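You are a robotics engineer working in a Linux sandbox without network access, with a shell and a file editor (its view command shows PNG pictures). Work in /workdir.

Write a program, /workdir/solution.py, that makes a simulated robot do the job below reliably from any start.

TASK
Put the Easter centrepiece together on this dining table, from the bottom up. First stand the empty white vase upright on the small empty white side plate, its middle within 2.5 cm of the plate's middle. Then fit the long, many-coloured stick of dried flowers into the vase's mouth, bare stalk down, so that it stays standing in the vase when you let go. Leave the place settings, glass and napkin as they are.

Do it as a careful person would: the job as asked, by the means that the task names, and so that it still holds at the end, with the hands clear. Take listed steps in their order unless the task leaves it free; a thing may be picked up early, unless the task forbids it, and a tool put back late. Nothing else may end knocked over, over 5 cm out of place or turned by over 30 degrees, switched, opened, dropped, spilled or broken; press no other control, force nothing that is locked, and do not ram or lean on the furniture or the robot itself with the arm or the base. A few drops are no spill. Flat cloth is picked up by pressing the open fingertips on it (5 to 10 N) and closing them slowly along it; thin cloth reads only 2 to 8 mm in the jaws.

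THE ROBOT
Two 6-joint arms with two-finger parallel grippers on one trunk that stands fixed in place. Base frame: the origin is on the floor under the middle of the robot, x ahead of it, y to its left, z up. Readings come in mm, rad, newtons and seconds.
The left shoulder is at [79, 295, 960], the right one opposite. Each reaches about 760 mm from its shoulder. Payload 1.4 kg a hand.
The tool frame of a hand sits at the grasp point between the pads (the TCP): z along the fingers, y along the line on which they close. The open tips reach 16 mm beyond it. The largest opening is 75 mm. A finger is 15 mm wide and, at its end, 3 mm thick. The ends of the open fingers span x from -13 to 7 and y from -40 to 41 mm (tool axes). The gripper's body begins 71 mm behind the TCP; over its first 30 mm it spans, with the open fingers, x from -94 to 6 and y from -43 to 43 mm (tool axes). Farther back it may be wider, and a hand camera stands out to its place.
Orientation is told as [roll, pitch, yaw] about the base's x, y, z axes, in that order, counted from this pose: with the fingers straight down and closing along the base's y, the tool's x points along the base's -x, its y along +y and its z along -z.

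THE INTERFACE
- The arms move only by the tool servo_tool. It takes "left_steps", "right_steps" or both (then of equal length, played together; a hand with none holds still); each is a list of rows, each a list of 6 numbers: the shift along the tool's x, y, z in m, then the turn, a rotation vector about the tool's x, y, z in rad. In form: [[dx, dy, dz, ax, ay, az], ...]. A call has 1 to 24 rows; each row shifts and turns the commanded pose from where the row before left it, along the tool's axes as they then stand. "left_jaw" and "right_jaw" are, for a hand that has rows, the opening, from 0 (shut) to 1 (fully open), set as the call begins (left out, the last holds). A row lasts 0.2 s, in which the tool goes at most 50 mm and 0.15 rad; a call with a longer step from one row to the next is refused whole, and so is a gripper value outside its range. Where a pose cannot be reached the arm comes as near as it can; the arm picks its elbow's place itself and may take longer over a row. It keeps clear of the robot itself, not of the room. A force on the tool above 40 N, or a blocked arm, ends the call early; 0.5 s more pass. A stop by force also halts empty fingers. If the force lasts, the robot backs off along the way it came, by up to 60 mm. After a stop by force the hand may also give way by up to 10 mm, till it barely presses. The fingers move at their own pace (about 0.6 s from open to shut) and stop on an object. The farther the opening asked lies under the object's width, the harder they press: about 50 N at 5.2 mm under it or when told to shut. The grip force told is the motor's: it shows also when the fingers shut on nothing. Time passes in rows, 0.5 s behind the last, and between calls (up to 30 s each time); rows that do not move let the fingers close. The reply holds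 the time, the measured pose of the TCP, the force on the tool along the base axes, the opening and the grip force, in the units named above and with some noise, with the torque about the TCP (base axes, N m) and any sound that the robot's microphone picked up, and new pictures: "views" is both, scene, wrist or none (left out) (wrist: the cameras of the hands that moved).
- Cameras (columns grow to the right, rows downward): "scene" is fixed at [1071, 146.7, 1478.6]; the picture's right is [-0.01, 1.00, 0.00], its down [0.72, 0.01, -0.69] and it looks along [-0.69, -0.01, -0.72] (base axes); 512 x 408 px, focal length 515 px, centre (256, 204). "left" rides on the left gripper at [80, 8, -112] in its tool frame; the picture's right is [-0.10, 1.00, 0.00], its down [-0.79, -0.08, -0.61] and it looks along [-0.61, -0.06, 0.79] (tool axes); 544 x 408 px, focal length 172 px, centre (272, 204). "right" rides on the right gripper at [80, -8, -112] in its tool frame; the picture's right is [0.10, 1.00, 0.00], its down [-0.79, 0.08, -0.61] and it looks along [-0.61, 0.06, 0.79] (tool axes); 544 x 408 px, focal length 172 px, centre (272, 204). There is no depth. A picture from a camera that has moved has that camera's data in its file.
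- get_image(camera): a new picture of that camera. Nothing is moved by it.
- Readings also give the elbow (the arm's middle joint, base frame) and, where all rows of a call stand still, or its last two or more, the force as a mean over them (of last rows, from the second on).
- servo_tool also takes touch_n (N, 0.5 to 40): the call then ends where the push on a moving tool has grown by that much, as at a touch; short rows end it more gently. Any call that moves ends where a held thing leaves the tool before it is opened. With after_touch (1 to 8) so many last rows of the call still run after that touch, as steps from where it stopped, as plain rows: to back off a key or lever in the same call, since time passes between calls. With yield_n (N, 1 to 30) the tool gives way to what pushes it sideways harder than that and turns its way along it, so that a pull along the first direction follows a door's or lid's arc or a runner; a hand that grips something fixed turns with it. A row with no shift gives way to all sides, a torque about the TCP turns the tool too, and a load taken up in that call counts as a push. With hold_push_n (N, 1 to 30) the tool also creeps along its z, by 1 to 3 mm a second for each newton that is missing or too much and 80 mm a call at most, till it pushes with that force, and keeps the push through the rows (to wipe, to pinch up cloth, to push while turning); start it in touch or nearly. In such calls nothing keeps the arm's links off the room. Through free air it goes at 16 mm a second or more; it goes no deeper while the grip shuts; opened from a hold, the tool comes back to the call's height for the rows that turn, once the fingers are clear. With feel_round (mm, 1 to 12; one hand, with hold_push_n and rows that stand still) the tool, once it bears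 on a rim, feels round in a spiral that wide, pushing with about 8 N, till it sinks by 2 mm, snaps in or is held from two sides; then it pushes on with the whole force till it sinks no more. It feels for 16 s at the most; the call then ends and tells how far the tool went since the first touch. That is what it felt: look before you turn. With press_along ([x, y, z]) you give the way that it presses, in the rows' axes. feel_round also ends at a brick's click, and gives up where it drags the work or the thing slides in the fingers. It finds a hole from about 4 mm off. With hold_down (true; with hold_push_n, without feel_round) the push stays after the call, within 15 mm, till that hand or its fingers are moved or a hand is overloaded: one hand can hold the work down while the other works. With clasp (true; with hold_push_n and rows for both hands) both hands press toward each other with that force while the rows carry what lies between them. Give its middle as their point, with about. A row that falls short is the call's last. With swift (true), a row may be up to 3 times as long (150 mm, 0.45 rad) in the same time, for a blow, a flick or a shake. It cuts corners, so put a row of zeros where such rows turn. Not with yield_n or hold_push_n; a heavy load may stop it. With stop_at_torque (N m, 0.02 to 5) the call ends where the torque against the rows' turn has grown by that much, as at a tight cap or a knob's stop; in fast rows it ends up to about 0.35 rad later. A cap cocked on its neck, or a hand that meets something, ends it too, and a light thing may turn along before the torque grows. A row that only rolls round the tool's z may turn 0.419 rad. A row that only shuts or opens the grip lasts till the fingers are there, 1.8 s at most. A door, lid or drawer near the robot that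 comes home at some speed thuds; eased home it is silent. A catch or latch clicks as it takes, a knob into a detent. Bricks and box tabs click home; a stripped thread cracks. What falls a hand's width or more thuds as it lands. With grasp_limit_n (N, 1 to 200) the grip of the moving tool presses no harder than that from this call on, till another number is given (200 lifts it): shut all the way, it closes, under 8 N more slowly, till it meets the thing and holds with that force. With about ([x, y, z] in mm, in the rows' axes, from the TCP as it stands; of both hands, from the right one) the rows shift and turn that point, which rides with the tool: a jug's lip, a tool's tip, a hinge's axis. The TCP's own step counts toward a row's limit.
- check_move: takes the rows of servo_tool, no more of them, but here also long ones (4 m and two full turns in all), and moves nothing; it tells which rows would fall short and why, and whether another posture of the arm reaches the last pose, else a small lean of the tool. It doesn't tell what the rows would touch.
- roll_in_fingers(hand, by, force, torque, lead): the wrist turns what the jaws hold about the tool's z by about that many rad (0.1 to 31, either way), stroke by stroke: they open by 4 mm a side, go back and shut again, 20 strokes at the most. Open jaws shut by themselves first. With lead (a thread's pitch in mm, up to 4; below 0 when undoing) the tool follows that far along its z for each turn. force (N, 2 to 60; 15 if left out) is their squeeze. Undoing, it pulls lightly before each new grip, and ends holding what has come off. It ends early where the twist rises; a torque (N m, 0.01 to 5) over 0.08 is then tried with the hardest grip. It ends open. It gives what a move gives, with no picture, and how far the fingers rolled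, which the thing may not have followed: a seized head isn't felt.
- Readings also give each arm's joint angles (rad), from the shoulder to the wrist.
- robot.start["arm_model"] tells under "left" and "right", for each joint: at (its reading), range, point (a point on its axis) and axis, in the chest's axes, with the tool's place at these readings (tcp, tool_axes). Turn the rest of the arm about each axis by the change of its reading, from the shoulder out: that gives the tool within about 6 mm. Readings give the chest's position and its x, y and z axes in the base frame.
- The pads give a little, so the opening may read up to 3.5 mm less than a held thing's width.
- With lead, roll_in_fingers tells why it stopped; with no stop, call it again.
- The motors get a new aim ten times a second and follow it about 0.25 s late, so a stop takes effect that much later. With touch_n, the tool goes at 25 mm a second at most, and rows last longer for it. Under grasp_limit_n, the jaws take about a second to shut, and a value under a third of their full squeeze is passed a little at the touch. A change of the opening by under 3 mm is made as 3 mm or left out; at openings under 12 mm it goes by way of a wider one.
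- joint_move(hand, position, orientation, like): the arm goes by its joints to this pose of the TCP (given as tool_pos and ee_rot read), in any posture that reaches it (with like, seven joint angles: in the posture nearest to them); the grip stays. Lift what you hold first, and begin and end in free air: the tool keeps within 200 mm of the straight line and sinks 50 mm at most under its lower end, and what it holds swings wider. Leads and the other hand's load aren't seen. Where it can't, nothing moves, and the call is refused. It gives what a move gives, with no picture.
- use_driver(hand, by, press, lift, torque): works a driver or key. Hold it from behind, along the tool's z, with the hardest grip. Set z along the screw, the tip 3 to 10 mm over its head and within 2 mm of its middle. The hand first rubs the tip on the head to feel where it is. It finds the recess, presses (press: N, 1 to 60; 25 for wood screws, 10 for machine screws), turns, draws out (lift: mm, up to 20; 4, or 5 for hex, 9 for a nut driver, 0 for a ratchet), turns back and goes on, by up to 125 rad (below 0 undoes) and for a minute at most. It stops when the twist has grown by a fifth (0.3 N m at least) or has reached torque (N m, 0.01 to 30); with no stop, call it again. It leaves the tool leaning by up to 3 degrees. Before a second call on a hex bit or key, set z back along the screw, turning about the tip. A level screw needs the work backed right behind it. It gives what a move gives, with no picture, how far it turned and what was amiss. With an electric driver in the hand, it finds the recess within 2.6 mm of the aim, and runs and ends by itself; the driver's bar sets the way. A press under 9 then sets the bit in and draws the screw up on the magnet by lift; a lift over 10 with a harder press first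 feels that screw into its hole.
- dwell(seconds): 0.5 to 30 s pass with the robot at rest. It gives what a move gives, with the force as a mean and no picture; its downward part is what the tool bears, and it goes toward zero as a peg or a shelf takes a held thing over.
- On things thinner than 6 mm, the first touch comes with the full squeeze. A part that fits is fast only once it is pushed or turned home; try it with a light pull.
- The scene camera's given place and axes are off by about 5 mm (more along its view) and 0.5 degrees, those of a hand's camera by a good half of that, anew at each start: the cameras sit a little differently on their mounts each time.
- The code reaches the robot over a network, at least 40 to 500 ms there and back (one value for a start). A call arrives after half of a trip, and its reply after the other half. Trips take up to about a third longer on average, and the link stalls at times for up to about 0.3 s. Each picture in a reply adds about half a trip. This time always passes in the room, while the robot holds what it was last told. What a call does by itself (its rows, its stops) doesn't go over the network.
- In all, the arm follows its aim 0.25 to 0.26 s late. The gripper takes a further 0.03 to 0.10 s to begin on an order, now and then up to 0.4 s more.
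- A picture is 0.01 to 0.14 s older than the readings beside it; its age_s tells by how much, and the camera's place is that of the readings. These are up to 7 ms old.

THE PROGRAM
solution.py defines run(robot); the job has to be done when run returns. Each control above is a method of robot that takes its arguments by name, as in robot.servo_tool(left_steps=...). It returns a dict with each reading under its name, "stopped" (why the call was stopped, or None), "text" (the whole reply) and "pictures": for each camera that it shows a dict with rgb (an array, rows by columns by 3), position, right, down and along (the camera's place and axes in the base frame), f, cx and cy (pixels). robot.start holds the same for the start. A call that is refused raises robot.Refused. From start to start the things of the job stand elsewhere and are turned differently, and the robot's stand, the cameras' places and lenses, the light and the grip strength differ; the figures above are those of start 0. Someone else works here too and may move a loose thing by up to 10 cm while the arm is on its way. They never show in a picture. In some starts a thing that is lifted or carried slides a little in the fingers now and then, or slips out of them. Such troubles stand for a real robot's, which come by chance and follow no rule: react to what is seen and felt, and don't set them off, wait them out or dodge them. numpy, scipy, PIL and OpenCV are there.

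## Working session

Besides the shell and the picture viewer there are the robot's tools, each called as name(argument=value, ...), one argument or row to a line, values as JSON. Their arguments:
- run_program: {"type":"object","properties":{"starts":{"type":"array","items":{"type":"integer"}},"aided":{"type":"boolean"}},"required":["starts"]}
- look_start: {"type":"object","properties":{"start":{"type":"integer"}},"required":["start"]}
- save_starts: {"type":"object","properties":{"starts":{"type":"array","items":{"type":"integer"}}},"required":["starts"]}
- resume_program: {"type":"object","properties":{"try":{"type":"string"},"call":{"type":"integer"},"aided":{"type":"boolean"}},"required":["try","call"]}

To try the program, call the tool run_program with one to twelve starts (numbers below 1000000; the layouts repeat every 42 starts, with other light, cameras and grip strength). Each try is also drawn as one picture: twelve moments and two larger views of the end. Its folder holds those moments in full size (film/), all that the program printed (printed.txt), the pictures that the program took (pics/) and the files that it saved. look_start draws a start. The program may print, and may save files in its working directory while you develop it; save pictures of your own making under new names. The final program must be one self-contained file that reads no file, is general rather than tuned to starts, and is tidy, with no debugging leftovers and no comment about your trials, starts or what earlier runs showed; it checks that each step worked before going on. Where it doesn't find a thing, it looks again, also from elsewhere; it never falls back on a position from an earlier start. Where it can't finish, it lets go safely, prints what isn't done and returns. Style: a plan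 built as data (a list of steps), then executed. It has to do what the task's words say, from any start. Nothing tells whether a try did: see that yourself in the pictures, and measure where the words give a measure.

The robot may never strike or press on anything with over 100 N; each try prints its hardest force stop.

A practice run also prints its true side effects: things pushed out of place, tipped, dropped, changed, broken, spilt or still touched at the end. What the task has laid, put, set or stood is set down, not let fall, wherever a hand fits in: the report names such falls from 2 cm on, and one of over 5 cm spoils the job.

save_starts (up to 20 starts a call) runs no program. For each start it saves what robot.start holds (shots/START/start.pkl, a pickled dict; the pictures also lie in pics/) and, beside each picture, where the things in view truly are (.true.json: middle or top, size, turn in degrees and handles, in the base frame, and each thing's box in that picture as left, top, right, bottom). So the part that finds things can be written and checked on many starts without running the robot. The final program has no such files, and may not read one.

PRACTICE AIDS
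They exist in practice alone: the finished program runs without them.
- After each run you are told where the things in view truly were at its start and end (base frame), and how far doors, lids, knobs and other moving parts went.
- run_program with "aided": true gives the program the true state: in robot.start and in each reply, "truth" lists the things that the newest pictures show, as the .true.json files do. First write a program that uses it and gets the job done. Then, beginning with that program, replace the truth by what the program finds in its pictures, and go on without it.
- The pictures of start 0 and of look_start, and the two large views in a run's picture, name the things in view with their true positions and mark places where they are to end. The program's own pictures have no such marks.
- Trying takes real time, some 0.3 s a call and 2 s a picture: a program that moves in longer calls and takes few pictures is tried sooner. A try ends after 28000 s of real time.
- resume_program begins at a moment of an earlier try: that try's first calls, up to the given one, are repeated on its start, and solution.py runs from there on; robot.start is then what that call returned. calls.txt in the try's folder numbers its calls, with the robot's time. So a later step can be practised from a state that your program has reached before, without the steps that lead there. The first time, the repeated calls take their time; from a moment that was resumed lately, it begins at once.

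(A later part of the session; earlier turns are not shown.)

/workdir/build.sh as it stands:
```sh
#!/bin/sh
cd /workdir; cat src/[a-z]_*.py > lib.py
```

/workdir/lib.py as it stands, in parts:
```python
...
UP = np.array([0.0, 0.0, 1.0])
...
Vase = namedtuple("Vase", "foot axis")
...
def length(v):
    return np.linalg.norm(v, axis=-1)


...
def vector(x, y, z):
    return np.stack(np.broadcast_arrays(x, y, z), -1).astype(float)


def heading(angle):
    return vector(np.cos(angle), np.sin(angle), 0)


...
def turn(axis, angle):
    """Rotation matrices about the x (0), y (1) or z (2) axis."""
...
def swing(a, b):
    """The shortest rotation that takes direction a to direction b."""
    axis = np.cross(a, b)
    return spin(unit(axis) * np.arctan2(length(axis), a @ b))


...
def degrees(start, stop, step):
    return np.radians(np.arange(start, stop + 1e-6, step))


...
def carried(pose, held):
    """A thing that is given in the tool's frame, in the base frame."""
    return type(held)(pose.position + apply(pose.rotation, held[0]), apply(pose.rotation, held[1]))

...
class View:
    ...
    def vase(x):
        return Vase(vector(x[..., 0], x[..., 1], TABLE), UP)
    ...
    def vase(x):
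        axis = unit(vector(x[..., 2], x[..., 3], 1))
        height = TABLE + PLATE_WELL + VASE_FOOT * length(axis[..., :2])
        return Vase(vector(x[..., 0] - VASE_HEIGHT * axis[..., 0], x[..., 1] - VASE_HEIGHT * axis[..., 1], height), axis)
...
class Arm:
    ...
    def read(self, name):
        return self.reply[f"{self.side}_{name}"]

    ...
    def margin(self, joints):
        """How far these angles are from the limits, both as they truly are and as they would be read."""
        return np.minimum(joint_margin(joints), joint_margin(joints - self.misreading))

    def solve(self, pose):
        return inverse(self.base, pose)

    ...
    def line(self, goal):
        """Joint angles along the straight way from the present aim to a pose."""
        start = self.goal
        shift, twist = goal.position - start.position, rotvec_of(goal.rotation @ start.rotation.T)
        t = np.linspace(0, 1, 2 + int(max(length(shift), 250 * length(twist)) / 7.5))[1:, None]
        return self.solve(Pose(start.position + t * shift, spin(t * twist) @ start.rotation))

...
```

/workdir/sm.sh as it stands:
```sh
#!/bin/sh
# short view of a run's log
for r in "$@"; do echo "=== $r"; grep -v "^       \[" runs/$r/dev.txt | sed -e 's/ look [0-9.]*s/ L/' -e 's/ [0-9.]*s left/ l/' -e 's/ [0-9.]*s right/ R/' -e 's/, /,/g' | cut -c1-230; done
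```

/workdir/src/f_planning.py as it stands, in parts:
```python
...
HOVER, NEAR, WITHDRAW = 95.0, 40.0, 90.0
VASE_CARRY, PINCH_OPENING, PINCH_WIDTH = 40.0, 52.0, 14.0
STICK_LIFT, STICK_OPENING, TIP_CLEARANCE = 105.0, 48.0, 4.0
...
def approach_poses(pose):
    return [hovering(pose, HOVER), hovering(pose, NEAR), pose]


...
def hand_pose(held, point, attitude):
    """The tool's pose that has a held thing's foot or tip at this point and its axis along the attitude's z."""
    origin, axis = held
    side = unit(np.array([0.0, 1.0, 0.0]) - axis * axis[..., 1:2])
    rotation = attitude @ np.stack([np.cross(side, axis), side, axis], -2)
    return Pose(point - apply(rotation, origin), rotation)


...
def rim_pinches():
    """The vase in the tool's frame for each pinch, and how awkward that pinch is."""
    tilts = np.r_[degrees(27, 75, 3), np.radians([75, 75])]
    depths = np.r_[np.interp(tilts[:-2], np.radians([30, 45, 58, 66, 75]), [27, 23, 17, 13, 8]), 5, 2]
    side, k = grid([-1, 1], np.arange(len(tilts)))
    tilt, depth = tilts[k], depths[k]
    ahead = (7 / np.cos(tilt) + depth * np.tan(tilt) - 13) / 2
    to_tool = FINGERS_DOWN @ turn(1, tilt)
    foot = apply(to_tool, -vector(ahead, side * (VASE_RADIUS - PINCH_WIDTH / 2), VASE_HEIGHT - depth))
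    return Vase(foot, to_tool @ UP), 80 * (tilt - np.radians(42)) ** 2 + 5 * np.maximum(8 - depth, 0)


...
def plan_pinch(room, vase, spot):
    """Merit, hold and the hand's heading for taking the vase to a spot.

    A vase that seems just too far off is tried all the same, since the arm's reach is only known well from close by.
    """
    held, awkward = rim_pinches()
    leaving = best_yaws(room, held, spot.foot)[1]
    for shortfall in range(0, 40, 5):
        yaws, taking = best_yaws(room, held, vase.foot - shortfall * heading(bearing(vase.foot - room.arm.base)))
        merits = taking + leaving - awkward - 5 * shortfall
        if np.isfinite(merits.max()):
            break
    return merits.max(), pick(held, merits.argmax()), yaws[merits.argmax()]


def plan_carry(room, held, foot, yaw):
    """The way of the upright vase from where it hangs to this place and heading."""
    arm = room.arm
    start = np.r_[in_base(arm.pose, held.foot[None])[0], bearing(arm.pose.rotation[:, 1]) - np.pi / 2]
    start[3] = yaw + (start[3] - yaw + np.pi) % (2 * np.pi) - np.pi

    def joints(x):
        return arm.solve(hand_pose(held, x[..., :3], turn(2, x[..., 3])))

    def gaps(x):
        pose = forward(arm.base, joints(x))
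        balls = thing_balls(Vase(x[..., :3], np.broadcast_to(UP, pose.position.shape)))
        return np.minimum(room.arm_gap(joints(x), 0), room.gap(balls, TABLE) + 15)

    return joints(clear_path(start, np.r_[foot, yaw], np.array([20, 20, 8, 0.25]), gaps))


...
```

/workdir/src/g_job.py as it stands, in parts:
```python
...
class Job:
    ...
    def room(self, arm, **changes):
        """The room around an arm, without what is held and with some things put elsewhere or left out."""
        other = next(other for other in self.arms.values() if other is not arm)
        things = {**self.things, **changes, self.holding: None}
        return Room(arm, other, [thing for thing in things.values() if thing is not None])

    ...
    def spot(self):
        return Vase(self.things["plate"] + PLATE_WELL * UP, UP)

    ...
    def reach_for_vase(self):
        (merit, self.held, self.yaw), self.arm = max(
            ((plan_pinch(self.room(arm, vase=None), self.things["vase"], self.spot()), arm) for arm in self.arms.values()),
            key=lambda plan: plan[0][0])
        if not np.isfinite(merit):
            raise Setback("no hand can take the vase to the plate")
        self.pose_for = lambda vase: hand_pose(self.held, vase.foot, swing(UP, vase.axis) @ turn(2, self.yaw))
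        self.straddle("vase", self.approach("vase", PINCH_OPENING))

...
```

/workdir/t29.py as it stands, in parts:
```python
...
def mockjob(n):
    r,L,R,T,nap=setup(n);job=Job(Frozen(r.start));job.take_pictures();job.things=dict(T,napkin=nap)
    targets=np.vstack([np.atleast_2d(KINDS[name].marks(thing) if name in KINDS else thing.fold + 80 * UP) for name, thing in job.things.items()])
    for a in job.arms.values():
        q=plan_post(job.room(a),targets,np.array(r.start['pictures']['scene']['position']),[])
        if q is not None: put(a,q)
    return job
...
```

```bash
cd /workdir; ./sm.sh 017_start6 | head -32 | cut -c1-200; grep -n "hold \[" runs/017_start6/dev.txt
```

```text
=== 017_start6
#1 t=1 L plate 0.87 [360,-46,768] err [10,-6,0] | stick 0.73 [369,47,776] err [7,-8,0] | vase 0.75 [731,12,820] err [5,-6,0] 
#4 t=14 L plate 0.86 [351,-46,768] err [1,-6,0] | stick 0.29 [362,48,776] err [0,-7,0] | vase 0.88 [724,13,820] err [-2,-5,0] 
#4 t=14 survey [349,76] 93 0.49 [0.31] [346.0,117.0,837.0] [[490,293,951],[321,-288,941]]
#6 t=23 L plate 0.93 [349,-47,768] err [-1,-7,0] | stick 0.62 [360,49,776] err [-2,-6,0] | vase 0.89 [722,12,820] err [-4,-6,0] 
#8 t=28 L plate 0.92 [348,-46,768] err [-2,-6,0] | stick 0.65 [361,50,776] err [-1,-5,0] | vase 0.87 [722,12,820] err [-4,-6,0] 
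#12 t=34 approach l tcp [412,48,788] miss [0,0,3] q [-0.73,0.69,1.71,0.58,0.35,0.67] w 45.9 g 0.0 F [-1.9,-0.5,8.5]
       hold [-117,0,53] [0.94,0.0,-0.34] tilt 22
#14 t=38 close_on l tcp [414,44,787] miss [2,-5,2] q [-0.73,0.69,1.71,0.56,0.35,0.67] w 27.3 g 3.4 F [-3.0,1.0,4.9]
#19 t=46 release l tcp [522,55,789] miss [0,7,3] q [-0.57,1.01,1.12,0.82,0.34,0.51] w 52.2 g 0.0 F [-3.9,3.2,2.9]
#22 t=49 L plate 0.93 [349,-46,768] err [-1,-6,0] | stick 0.70 [454,48,776] err [5,-3,0] | vase 0.88 [723,12,820] err [-3,-6,0] 
#24 t=57 L plate 0.91 [349,-47,768] err [-1,-7,0] | stick 0.77 [447,44,776] err [-2,-7,0] | vase 0.88 [723,12,820] err [-3,-6,0] 
#24 t=57 survey [349,76] 93 0.49 [0.31] [346.0,117.0,837.0] [[433,315,948],[320,-289,941]]
#26 t=65 L plate 0.92 [349,-48,768] err [-1,-8,0] | stick 0.71 [447,44,776] err [-2,-7,0] | vase 0.79 [644,-41,820] err [-2,-6,0] 
   SETBACK the vase is no longer where it was
#29 t=70 back_out l tcp [630,6,1039] miss [1,1,-5] q [-0.44,0.78,0.77,0.59,-0.24,-0.12] w 51.9 g 0.1 F [-4.2,0.9,-4.6]
#30 t=71 L plate 0.91 [349,-48,768] err [-1,-8,0] | stick 0.77 [447,44,776] err [-2,-7,0] | vase 0.89 [644,-41,820] err [-2,-6,0] 
#32 t=80 L plate 0.92 [350,-48,768] err [0,-8,0] | stick 0.77 [446,43,776] err [-3,-8,0] | vase 0.92 [643,-42,820] err [-3,-7,0] 
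#32 t=80 survey [349,76] 93 0.49 [0.31] [346.0,117.0,837.0] [[494,288,947],[321,-291,941]]
#34 t=88 L plate 0.91 [350,-48,768] err [0,-8,0] | stick 0.77 [445,45,776] err [-4,-6,0] | vase 0.92 [644,-42,820] err [-2,-7,0] 
#36 t=92 L plate 0.91 [350,-48,768] err [0,-8,0] | stick 0.70 [446,44,776] err [-3,-7,0] | vase 0.91 [644,-42,820] err [-2,-7,0] 
#38 t=96 approach l tcp [457,40,789] miss [1,0,0] q [-0.8,0.79,1.49,0.69,0.6,0.64] w 45.9 g 0.1 F [-2.2,1.7,1.4]
       hold [-139,0,97] [0.87,0.0,-0.5] tilt 35
#40 t=100 close_on l tcp [456,41,787] miss [0,2,-2] q [-0.8,0.79,1.5,0.68,0.6,0.63] w 24.0 g 3.9 F [-1.1,0.8,0.2]
#45 t=106 release l tcp [502,39,787] miss [1,0,-2] q [-0.73,0.9,1.28,0.74,0.58,0.55] w 51.9 g 0.2 F [-1.0,-0.4,1.2]
#48 t=110 L plate 0.91 [350,-49,768] err [0,-9,0] | stick 0.75 [486,41,776] err [-2,-6,0] | vase 0.90 [644,-42,820] err [-2,-7,0] 
#50 t=118 L plate 0.91 [350,-48,768] err [0,-8,0] | stick 0.77 [486,39,776] err [-2,-8,0] | vase 0.90 [644,-42,820] err [-2,-7,0] 
#50 t=118 survey [349,76] 93 0.49 [0.31] [346.0,117.0,837.0] [[483,277,951],[321,-291,941]]
#52 t=126 L plate 0.84 [349,-48,768] err [-1,-8,0] | stick 0.77 [486,38,776] err [-2,-9,0] | vase 0.89 [644,-41,820] err [-2,-6,0] 
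#54 t=130 L plate 0.84 [350,-47,768] err [0,-7,0] | stick 0.77 [486,39,776] err [-2,-8,0] | vase 0.75 [644,-42,820] err [-2,-7,0] 
#56 t=135 approach R tcp [668,-87,857] miss [0,-1,0] q [0.36,1.14,0.71,0.51,-0.05,-0.04] w 51.9 g 0.0 F [-8.6,-2.5,-0.1]
       hold [76,49,62] [-0.71,0.0,-0.71] tilt 45
11:       hold [-117, 0, 53] [0.94, 0.0, -0.34] tilt 22
33:       hold [-139, 0, 97] [0.87, 0.0, -0.5] tilt 35
46:       hold [76, 49, 62] [-0.71, 0.0, -0.71] tilt 45
60:       hold [76, 49, 62] [-0.71, 0.0, -0.71] tilt 45
81:       hold [-212, 0, 83] [0.94, 0.0, -0.34] tilt 20
96:       hold [-184, 0, 83] [0.94, 0.0, -0.34] tilt 28
```

View /workdir/runs/022_start6/film.png

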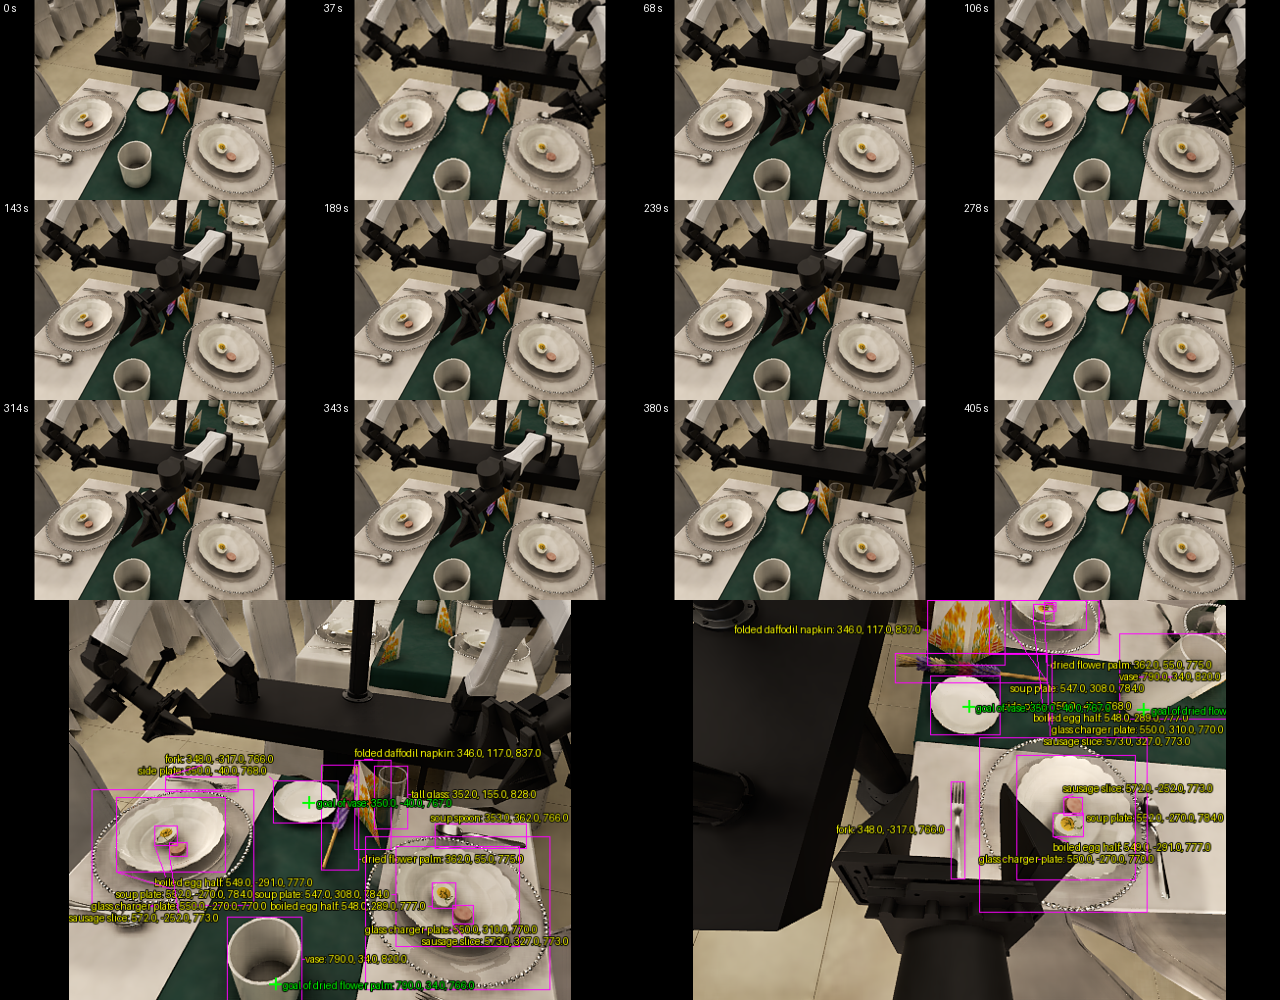

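```bash
cd /workdir && python3 - <<'E'
p='src/f_planning.py';s=open(p).read()
s=s.replace('''    tilts = np.r_[degrees(27, 75, 3), np.radians([75, 75])]
    depths = np.r_[np.interp(tilts[:-2], np.radians([30, 45, 58, 66, 75]), [27, 23, 17, 13, 8]), 5, 2]
''','''    tilts = np.r_[degrees(27, 66, 3), np.radians([66, 66, 66])]
    depths = np.r_[np.interp(tilts[:-3], np.radians([30, 45, 58, 66]), [27, 23, 17, 13]), 9, 5, 1]
''')
s=s.replace('''80 * (tilt - np.radians(42)) ** 2 + 5 * np.maximum(8 - depth, 0)''','''80 * (tilt - np.radians(42)) ** 2 + 2.5 * np.maximum(13 - depth, 0)''')
s=s.replace('''    """Merit, hold and the hand's heading for taking the vase to a spot.

    A vase that seems just too far off is tried all the same, since the arm's reach is only known well from close by.
    """
''','''    """Merit, hold and the hand's heading for taking the vase to a spot, also if the arm falls a little short."""
''')
s=s.replace('''def plan_carry(''','''def pinch_pose(arm, held, vase, yaw):
    """At the end of its reach the hand stays a little short; the closing fingers then draw the vase into line."""
    for shortfall in np.linspace(0, PINCH_SHORTFALL, 10):
        pose = hand_pose(held, vase.foot - shortfall * heading(yaw), swing(UP, vase.axis) @ turn(2, yaw))
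        if arm.margin(arm.solve(pose)) > 0.01:
            break
    return pose


def plan_carry(''')
s=s.replace('VASE_CARRY, PINCH_OPENING, PINCH_WIDTH = 40.0, 52.0, 14.0','VASE_CARRY, PINCH_OPENING, PINCH_WIDTH, PINCH_SHORTFALL = 40.0, 52.0, 14.0, 20.0')
open(p,'w').write(s)
p='src/g_job.py';s=open(p).read()
s=s.replace('''lambda vase: hand_pose(self.held, vase.foot, swing(UP, vase.axis) @ turn(2, self.yaw))''','''lambda vase: pinch_pose(self.arm, self.held, vase, self.yaw)''')
open(p,'w').write(s)
E
sh build.sh; cat > t42.py <<'E'
from t29 import *
for n,xy in ((6,None),(6,(760,26)),(6,(790,34)),(6,(810,20)),(6,(800,-30)),(30,None),(30,(830,260)),(9,None),(0,None)):
    job=mockjob(n);v=job.things['vase'] if xy is None else Vase(vector(*xy,760),UP);o=[]
    for a in job.arms.values():
        m,held,yaw=plan_pinch(job.room(a,vase=None),v,job.spot())
        if np.isfinite(m):
            P=pinch_pose(a,held,v,yaw);o.append(f'{a.side} {m:.0f} side {-np.sign(held.foot[1]):.0f} tilt {np.degrees(np.arccos(-held.axis[2])):.0f} depth {120+held.foot@held.axis:.0f} yaw {np.degrees(yaw):.0f} short {length(carried(P,held).foot-v.foot):.0f} q3 {[round(float(a.solve(p)[2]),2) for p in approach_poses(P)]}')
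    print(n,v.foot[:2],*o,flush=True)
E
python3 t42.py
```

```text
6 [726.  18.] left 43 side -1 tilt 66 depth 1 yaw -38 short 0 q3 [0.91, 0.84, 0.72] right -8 side -1 tilt 66 depth 1 yaw 11 short 4 q3 [0.78, 0.69, 0.5]
6 [760.  26.] left -79 side -1 tilt 66 depth 1 yaw -36 short 18 q3 [0.77, 0.68, 0.48]
6 [790.  34.]
6 [810.  20.]
6 [800. -30.]
30 [781. 228.] left 39 side -1 tilt 66 depth 1 yaw -21 short 0 q3 [0.9, 0.83, 0.7]
30 [830. 260.]
9 [724. 187.] left 86 side -1 tilt 54 depth 19 yaw -17 short 0 q3 [0.85, 0.83, 0.75]
0 [671. 272.] left 89 side -1 tilt 42 depth 24 yaw -3 short 0 q3 [0.88, 0.94, 0.93]
```

```bash
cd /workdir && python3 - <<'E'
p='src/f_planning.py';s=open(p).read()
s=s.replace('''    tilts = np.r_[degrees(27, 66, 3), np.radians([66, 66, 66])]
    depths = np.r_[np.interp(tilts[:-3], np.radians([30, 45, 58, 66]), [27, 23, 17, 13]), 9, 5, 1]
''','''    tilts = np.r_[degrees(27, 75, 3), np.radians([75, 75, 75])]
    depths = np.r_[np.interp(tilts[:-3], np.radians([30, 45, 58, 66, 75]), [27, 23, 17, 13, 8]), 5, 2, -1]
''')
s=s.replace('''2.5 * np.maximum(13 - depth, 0)''','''5 * np.maximum(8 - depth, 0)''')
s=s.replace('14.0, 20.0','14.0, 27.0')
s=s.replace('for shortfall in range(0, 40, 5):','for shortfall in range(0, 50, 5):')
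open(p,'w').write(s)
E
sh build.sh; python3 t42.py; cp dev.py solution.py
```

```text
6 [726.  18.] left 48 side -1 tilt 69 depth 11 yaw -38 short 0 q3 [0.91, 0.8, 0.62] right 12 side -1 tilt 75 depth 5 yaw 11 short 0 q3 [0.96, 0.82, 0.62]
6 [760.  26.] left -19 side -1 tilt 75 depth -1 yaw -36 short 0 q3 [0.91, 0.77, 0.55] right -120 side -1 tilt 75 depth -1 yaw 10 short 18 q3 [0.87, 0.72, 0.45]
6 [790.  34.] left -145 side -1 tilt 75 depth -1 yaw -35 short 24 q3 [0.88, 0.74, 0.49]
6 [810.  20.]
6 [800. -30.] right -197 side -1 tilt 75 depth -1 yaw 5 short 27 q3 [0.78, 0.59, 0.24]
30 [781. 228.] left 41 side -1 tilt 69 depth 11 yaw -21 short 0 q3 [0.89, 0.78, 0.59]
30 [830. 260.] left -119 side 1 tilt 75 depth -1 yaw 12 short 18 q3 [0.89, 0.74, 0.49]
9 [724. 187.] left 86 side -1 tilt 54 depth 19 yaw -17 short 0 q3 [0.85, 0.83, 0.75]
0 [671. 272.] left 89 side -1 tilt 42 depth 24 yaw -3 short 0 q3 [0.88, 0.94, 0.93]
```

run_program(
  starts=[6],
  aided=true,
)

```text
start 6: the program ran to its end; ended at 289 s after 119 calls; force stops 0; side effects: none; picture: runs/023_start6/film.png
truly, at the start (base frame, mm): vase middle [726.0, 18.0, 820.0], turned -8.0 degrees; side plate middle [350.0, -40.0, 768.0], turned 90.0 degrees; dried flower palm middle [362.0, 55.0, 775.0], turned -180.0 degrees; tall glass middle [352.0, 155.0, 828.0], turned 90.0 degrees; folded daffodil napkin middle [346.0, 117.0, 837.0], turned -178.0 degrees; soup spoon middle [353.0, 362.0, 766.0], turned -87.0 degrees; fork middle [348.0, -317.0, 766.0], turned 92.0 degrees; boiled egg half middle [548.0, 289.0, 777.0], turned -6.0 degrees; soup plate middle [547.0, 308.0, 784.0], turned 81.0 degrees; soup plate middle [552.0, -270.0, 784.0], turned -115.0 degrees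; glass charger plate middle [550.0, -270.0, 770.0], turned 73.0 degrees; boiled egg half middle [549.0, -291.0, 777.0], turned -2.0 degrees; glass charger plate middle [550.0, 310.0, 770.0], turned 161.0 degrees; sausage slice middle [572.0, -252.0, 773.0], turned 90.0 degrees; sausage slice middle [573.0, 327.0, 773.0], turned 90.0 degrees
truly, at the end (base frame, mm): vase middle [352.0, -43.0, 824.0], turned -17.0 degrees; side plate middle [350.0, -40.0, 768.0], turned 90.0 degrees; dried flower palm middle [403.0, -24.0, 925.0], turned 23.0 degrees; vase top [352.0, -43.0, 770.0], turned -17.0 degrees; fork middle [348.0, -317.0, 766.0], turned 92.0 degrees; boiled egg half middle [548.0, 289.0, 777.0], turned -6.0 degrees; soup plate middle [547.0, 308.0, 784.0], turned 81.0 degrees; glass charger plate middle [550.0, 310.0, 770.0], turned 161.0 degrees; sausage slice middle [573.0, 327.0, 773.0], turned 90.0 degrees; boiled egg half middle [549.0, -291.0, 777.0], turned -2.0 degrees; soup plate middle [552.0, -270.0, 784.0], turned -115.0 degrees; tall glass middle [352.0, 155.0, 828.0], turned 90.0 degrees; glass charger plate middle [550.0, -270.0, 770.0], turned 73.0 degrees; sausage slice middle [572.0, -252.0, 773.0], turned 90.0 degrees; soup spoon middle [353.0, 362.0, 766.0], turned -87.0 degrees; folded daffodil napkin middle [346.0, 117.0, 837.0], turned -178.0 degrees
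```

```bash
cd /workdir && cat build.sh && sh build.sh && wc -l src/*.py lib.py && cat dev.py && ./sm.sh 023_start6 | head -30
```

```text
#!/bin/sh
cd /workdir; cat src/[a-z]_*.py > lib.py
   122 src/a_head.py
    63 src/b_kinematics.py
   337 src/c_vision.py
   146 src/d_rig.py
   140 src/e_motion.py
   340 src/f_planning.py
   391 src/g_job.py
  1539 lib.py
  3078 total
"""dev wrapper: logs against truth when aided"""
import sys,pickle,time;sys.path.insert(0,'/workdir')
import lib
from lib import *
from devvis import things_of
LOG=[];f0=lambda v:np.round(np.asarray(v,float)).astype(int).tolist()
out=open('dev.txt','w')
def say(*a):
    print(*a,file=out);out.flush()
class Spy:
    def __init__(s,r): s.r=r;s.start=r.start;s.Refused=r.Refused;s.n=0;s.last=r.start
    def servo_tool(s,**k):
        rep=s.r.servo_tool(**k);s.n+=1;s.last=rep
        LOG.append((s.n,{a:b for a,b in k.items()},{a:b for a,b in rep.items() if a not in('pictures',)}))
        return rep
def hook(name,after):
    f=getattr(Job,name)
    def g(job,*a,**k):
        t0=time.process_time();r=f(job,*a,**k);after(job,name,time.process_time()-t0);return r
    g.__name__=name;setattr(Job,name,g)
    for goal in PLAN:
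        goal.steps[:]=[g if s is f else s for s in goal.steps]
def tr(job): return job.robot.last.get('truth') or []
def one(job,n):
    l=[t for t in tr(job) if t['name']==n and 'centre' in t];return l[0] if l else None
def centre(n,t): return t.foot+60*t.axis if n=='vase' else t.tip+179*t.along if n=='stick' else t+8*UP
NAMES={'vase':'vase','plate':'side plate','stick':'dried flower palm'}
def head(job): return f"#{job.robot.n} t={job.robot.last['clock']:.0f}"
def looked(job,name,dt):
    o=[]
    for n in sorted(job.seen):
        t=one(job,NAMES[n]);c=centre(n,job.things[n]);o.append(f"{n} {max(job.ratings[n]):.2f} {f0(c)}"+(f" err {f0(c-t['centre'])}" if t else '')+(f" tilt {np.degrees(np.arccos(job.things[n].axis[2])):.0f}/{t and t['tilt']}" if n=='vase' and c[2]>821 else ''))
    say(head(job),f'look {dt:.1f}s',' | '.join(o),'MISSING '+str({k:[round(x,2) for x in v] for k,v in job.ratings.items() if k not in job.seen}) if set(job.ratings)-job.seen else '')
    say('      ',[(a,b,round(float(np.linalg.norm(c)),1)) for a,b,c in getattr(job.rig,'last',[])],'L',np.round(np.degrees(job.rig.errors_of('left')[:6]),1).tolist(),f0(job.rig.errors_of('left')[6:9]))
def heldf(job,name,dt):
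    n=job.holding;th=carried(job.arm.pose,job.held);t=one(job,NAMES[n]);c=centre(n,th)
    say('       HELD',*locate_held.last,('depth %.0f'%(120+job.held[0]@job.held[1]) if n=='vase' else 's %.0f'%-(job.held[0]@job.held[1])),'w',job.arm.read('width'),'tilt %.0f'%np.degrees(np.arccos(th[1][2])),f0(c),(f"err {f0(c-t['centre'])} {t.get('tilt')} {t.get('foot_top_z')}" if t else ''))
def stepped(job,name,dt):
    a=job.arm
    say(head(job),name,f'{dt:.1f}s',*((a.side,'tcp',f0(a.pose.position),'miss',f0(a.miss()),'q',np.round(a.joints,2).tolist(),'w',a.read('width'),'g',a.read('finger_force'),'F',a.read('contact_force')) if a else ()))
    if name=='straddle': say('       hold',f0(job.held[0]),np.round(job.held[1],2).tolist(),'tilt %.0f'%np.degrees(np.arccos(-a.pose.rotation[2,2])))
def surveyed(job,name,dt):
    t=one(job,'folded daffodil napkin');b,r,o=getattr(locate_napkin,'last',(np.zeros(3),0,[]));say(head(job),'survey',f0(b[:2]),f0(np.degrees(b[2])),round(r,2),np.round(o,2),t and t['centre'],[f0(a.pose.position) for a in job.arms.values()])
import copy
LOOKS=[]
_look=Job.look
def look(job):
    before=dict(n=job.robot.n+1,errors=job.rig.errors.copy(),cov=job.rig.covariance.copy(),things=dict(job.things),seen=set(job.seen),holding=job.holding,held=job.held,side=job.arm and job.arm.side,calibrated=set(job.calibrated))
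    _look(job)
    rep=job.robot.last
    before.update(reply={k:v for k,v in rep.items() if k!='pictures'},shots={c:{k:(cv2.imencode('.png',np.asarray(v))[1] if k=='rgb' else v) for k,v in sh.items()} for c,sh in rep['pictures'].items()},errors2=job.rig.errors.copy(),things2=dict(job.things))
    LOOKS.append(before)
Job.look=look
hook('look',looked);hook('check_hold',heldf);hook('survey',surveyed)
for n in ('straddle','close_on','release','back_out','lift_vase','carry_vase','lift_stick','raise_stick_over_vase'): hook(n,stepped)
_init=Setback.__init__
def init(s,*a): _init(s,*a);say('   SETBACK',*a)
Setback.__init__=init
def run(robot):
    try: lib.run(Spy(robot))
    finally: pickle.dump(LOG,open('log.pkl','wb'));pickle.dump(LOOKS,open('looks.pkl','wb'))
=== 023_start6
#1 t=1 L plate 0.87 [358,-49,768] err [8,-9,0] | stick 0.64 [368,44,776] err [6,-11,0] | vase 0.75 [729,9,820] err [3,-9,0] 
#4 t=14 L plate 0.86 [351,-46,768] err [1,-6,0] | stick 0.46 [363,47,776] err [1,-8,0] | vase 0.87 [724,12,820] err [-2,-6,0] 
#4 t=14 survey [349,75] 93 0.49 [0.31] [346.0,117.0,837.0] [[506,281,951],[340,-302,943]]
#6 t=23 L plate 0.90 [351,-48,768] err [1,-8,0] | stick 0.62 [363,46,776] err [1,-9,0] | vase 0.90 [724,11,820] err [-2,-7,0] 
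#8 t=28 L plate 0.90 [351,-48,768] err [1,-8,0] | stick 0.68 [364,47,776] err [2,-8,0] | vase 0.78 [725,12,820] err [-1,-6,0] 
#10 t=33 straddle l tcp [699,-27,864] miss [-1,0,0] q [-0.44,1.32,0.54,0.26,-0.21,-0.13] w 51.9 g 0.0 F [-8.4,4.5,0.2]
       hold [97,45,40] [-0.87,0.0,-0.5] tilt 60
#12 t=36 close_on l tcp [704,-23,867] miss [3,3,3] q [-0.43,1.32,0.52,0.26,-0.19,-0.13] w 12.0 g 60.3 F [-6.6,4.9,0.8]
#15 t=41 L plate 0.92 [350,-48,768] err [0,-8,0] | stick 0.69 [363,48,776] err [1,-7,0] 
       HELD [0.73 0.53 0.29] [ 0.02 -0.01 -0.04] [-1. -2.  4. -4. -4. -6.] depth 15 w 11.7 tilt 3 [701,16,839] err [-1,-6,-1] 3 [776.0,903.0]
#15 t=41 lift_vase l tcp [684,-23,887] miss [-1,-1,-12] q [-0.43,1.18,0.68,0.27,-0.22,-0.13] w 11.7 g 60.0 F [10.7,-4.1,-4.4]
#19 t=52 L plate 0.61 [351,-48,768] err [1,-8,0] | stick 0.64 [364,47,776] err [2,-8,0] 
       HELD [0.56 0.56 0.26] [ 0.02 -0.08 -0.01] [ -5.  -0.  -1.  34.  10. -12.] depth 19 w 10.5 tilt 5 [388,-45,854] err [1,-7,0] 4 [789.0,918.0]
#21 t=59 L plate 0.67 [351,-48,768] err [1,-8,0] | stick 0.64 [363,47,776] err [1,-8,0] 
       HELD [0.56 0.66 0.28] [ 0.02  0.01 -0.01] [ 0.  0. -1.  1. -1.  0.] depth 20 w 10.5 tilt 2 [351,-49,858] err [1,-7,0] 3 [795.0,921.0]
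#21 t=59 carry_vase l tcp [322,-81,899] miss [0,-1,-2] q [-1.1,0.16,2.21,-0.18,0.16,0.04] w 10.5 g 60.3 F [2.5,-4.8,-4.6]
#28 t=70 release l tcp [320,-81,861] miss [-2,-2,0] q [-1.12,0.26,2.31,-0.38,0.18,0.03] w 52.2 g 0.1 F [-1.1,1.5,1.8]
#31 t=73 L plate 0.66 [351,-47,768] err [1,-7,0] | stick 0.63 [363,47,776] err [1,-8,0] | vase 0.79 [352,-51,824] err [0,-8,0] tilt 0/0 
#33 t=82 L plate 0.67 [351,-48,768] err [1,-8,0] | stick 0.63 [362,47,776] err [0,-8,0] | vase 0.83 [353,-51,825] err [1,-8,1] tilt 1/0 
#33 t=82 survey [349,75] 93 0.49 [0.31] [346.0,117.0,837.0] [[281,311,938],[340,-303,943]]
#35 t=90 L plate 0.68 [351,-48,768] err [1,-8,0] | stick 0.57 [362,47,776] err [0,-8,0] | vase 0.76 [353,-50,824] err [1,-7,0] tilt 1/0 
#37 t=95 L plate 0.68 [351,-48,768] err [1,-8,0] | stick 0.58 [362,47,776] err [0,-8,0] | vase 0.74 [353,-51,824] err [1,-8,0] tilt 0/0 
#40 t=102 straddle l tcp [414,48,780] miss [-1,0,-2] q [-0.7,0.63,1.84,0.41,0.22,0.67] w 48.0 g 0.0 F [-0.3,-1.0,-2.6]
       hold [-117,0,49] [0.94,0.0,-0.34] tilt 20
#42 t=105 close_on l tcp [415,47,780] miss [0,0,-1] q [-0.7,0.63,1.84,0.41,0.22,0.67] w 27.0 g 3.6 F [1.7,-0.9,-0.1]
#47 t=115 release l tcp [581,45,780] miss [1,-2,-3] q [-0.5,1.16,0.85,0.82,0.16,0.47] w 48.0 g 0.1 F [2.3,-0.4,1.1]
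#50 t=118 L plate 0.69 [351,-48,768] err [1,-8,0] | stick 0.55 [505,43,776] err [5,-5,0] | vase 0.84 [353,-50,825] err [1,-7,1] tilt 1/0 
#52 t=127 L plate 0.69 [351,-48,768] err [1,-8,0] | stick 0.67 [499,40,776] err [-1,-8,0] | vase 0.78 [353,-50,825] err [1,-7,1] tilt 2/0 
#52 t=127 survey [349,75] 93 0.49 [0.31] [346.0,117.0,837.0] [[494,268,956],[340,-303,943]]
```

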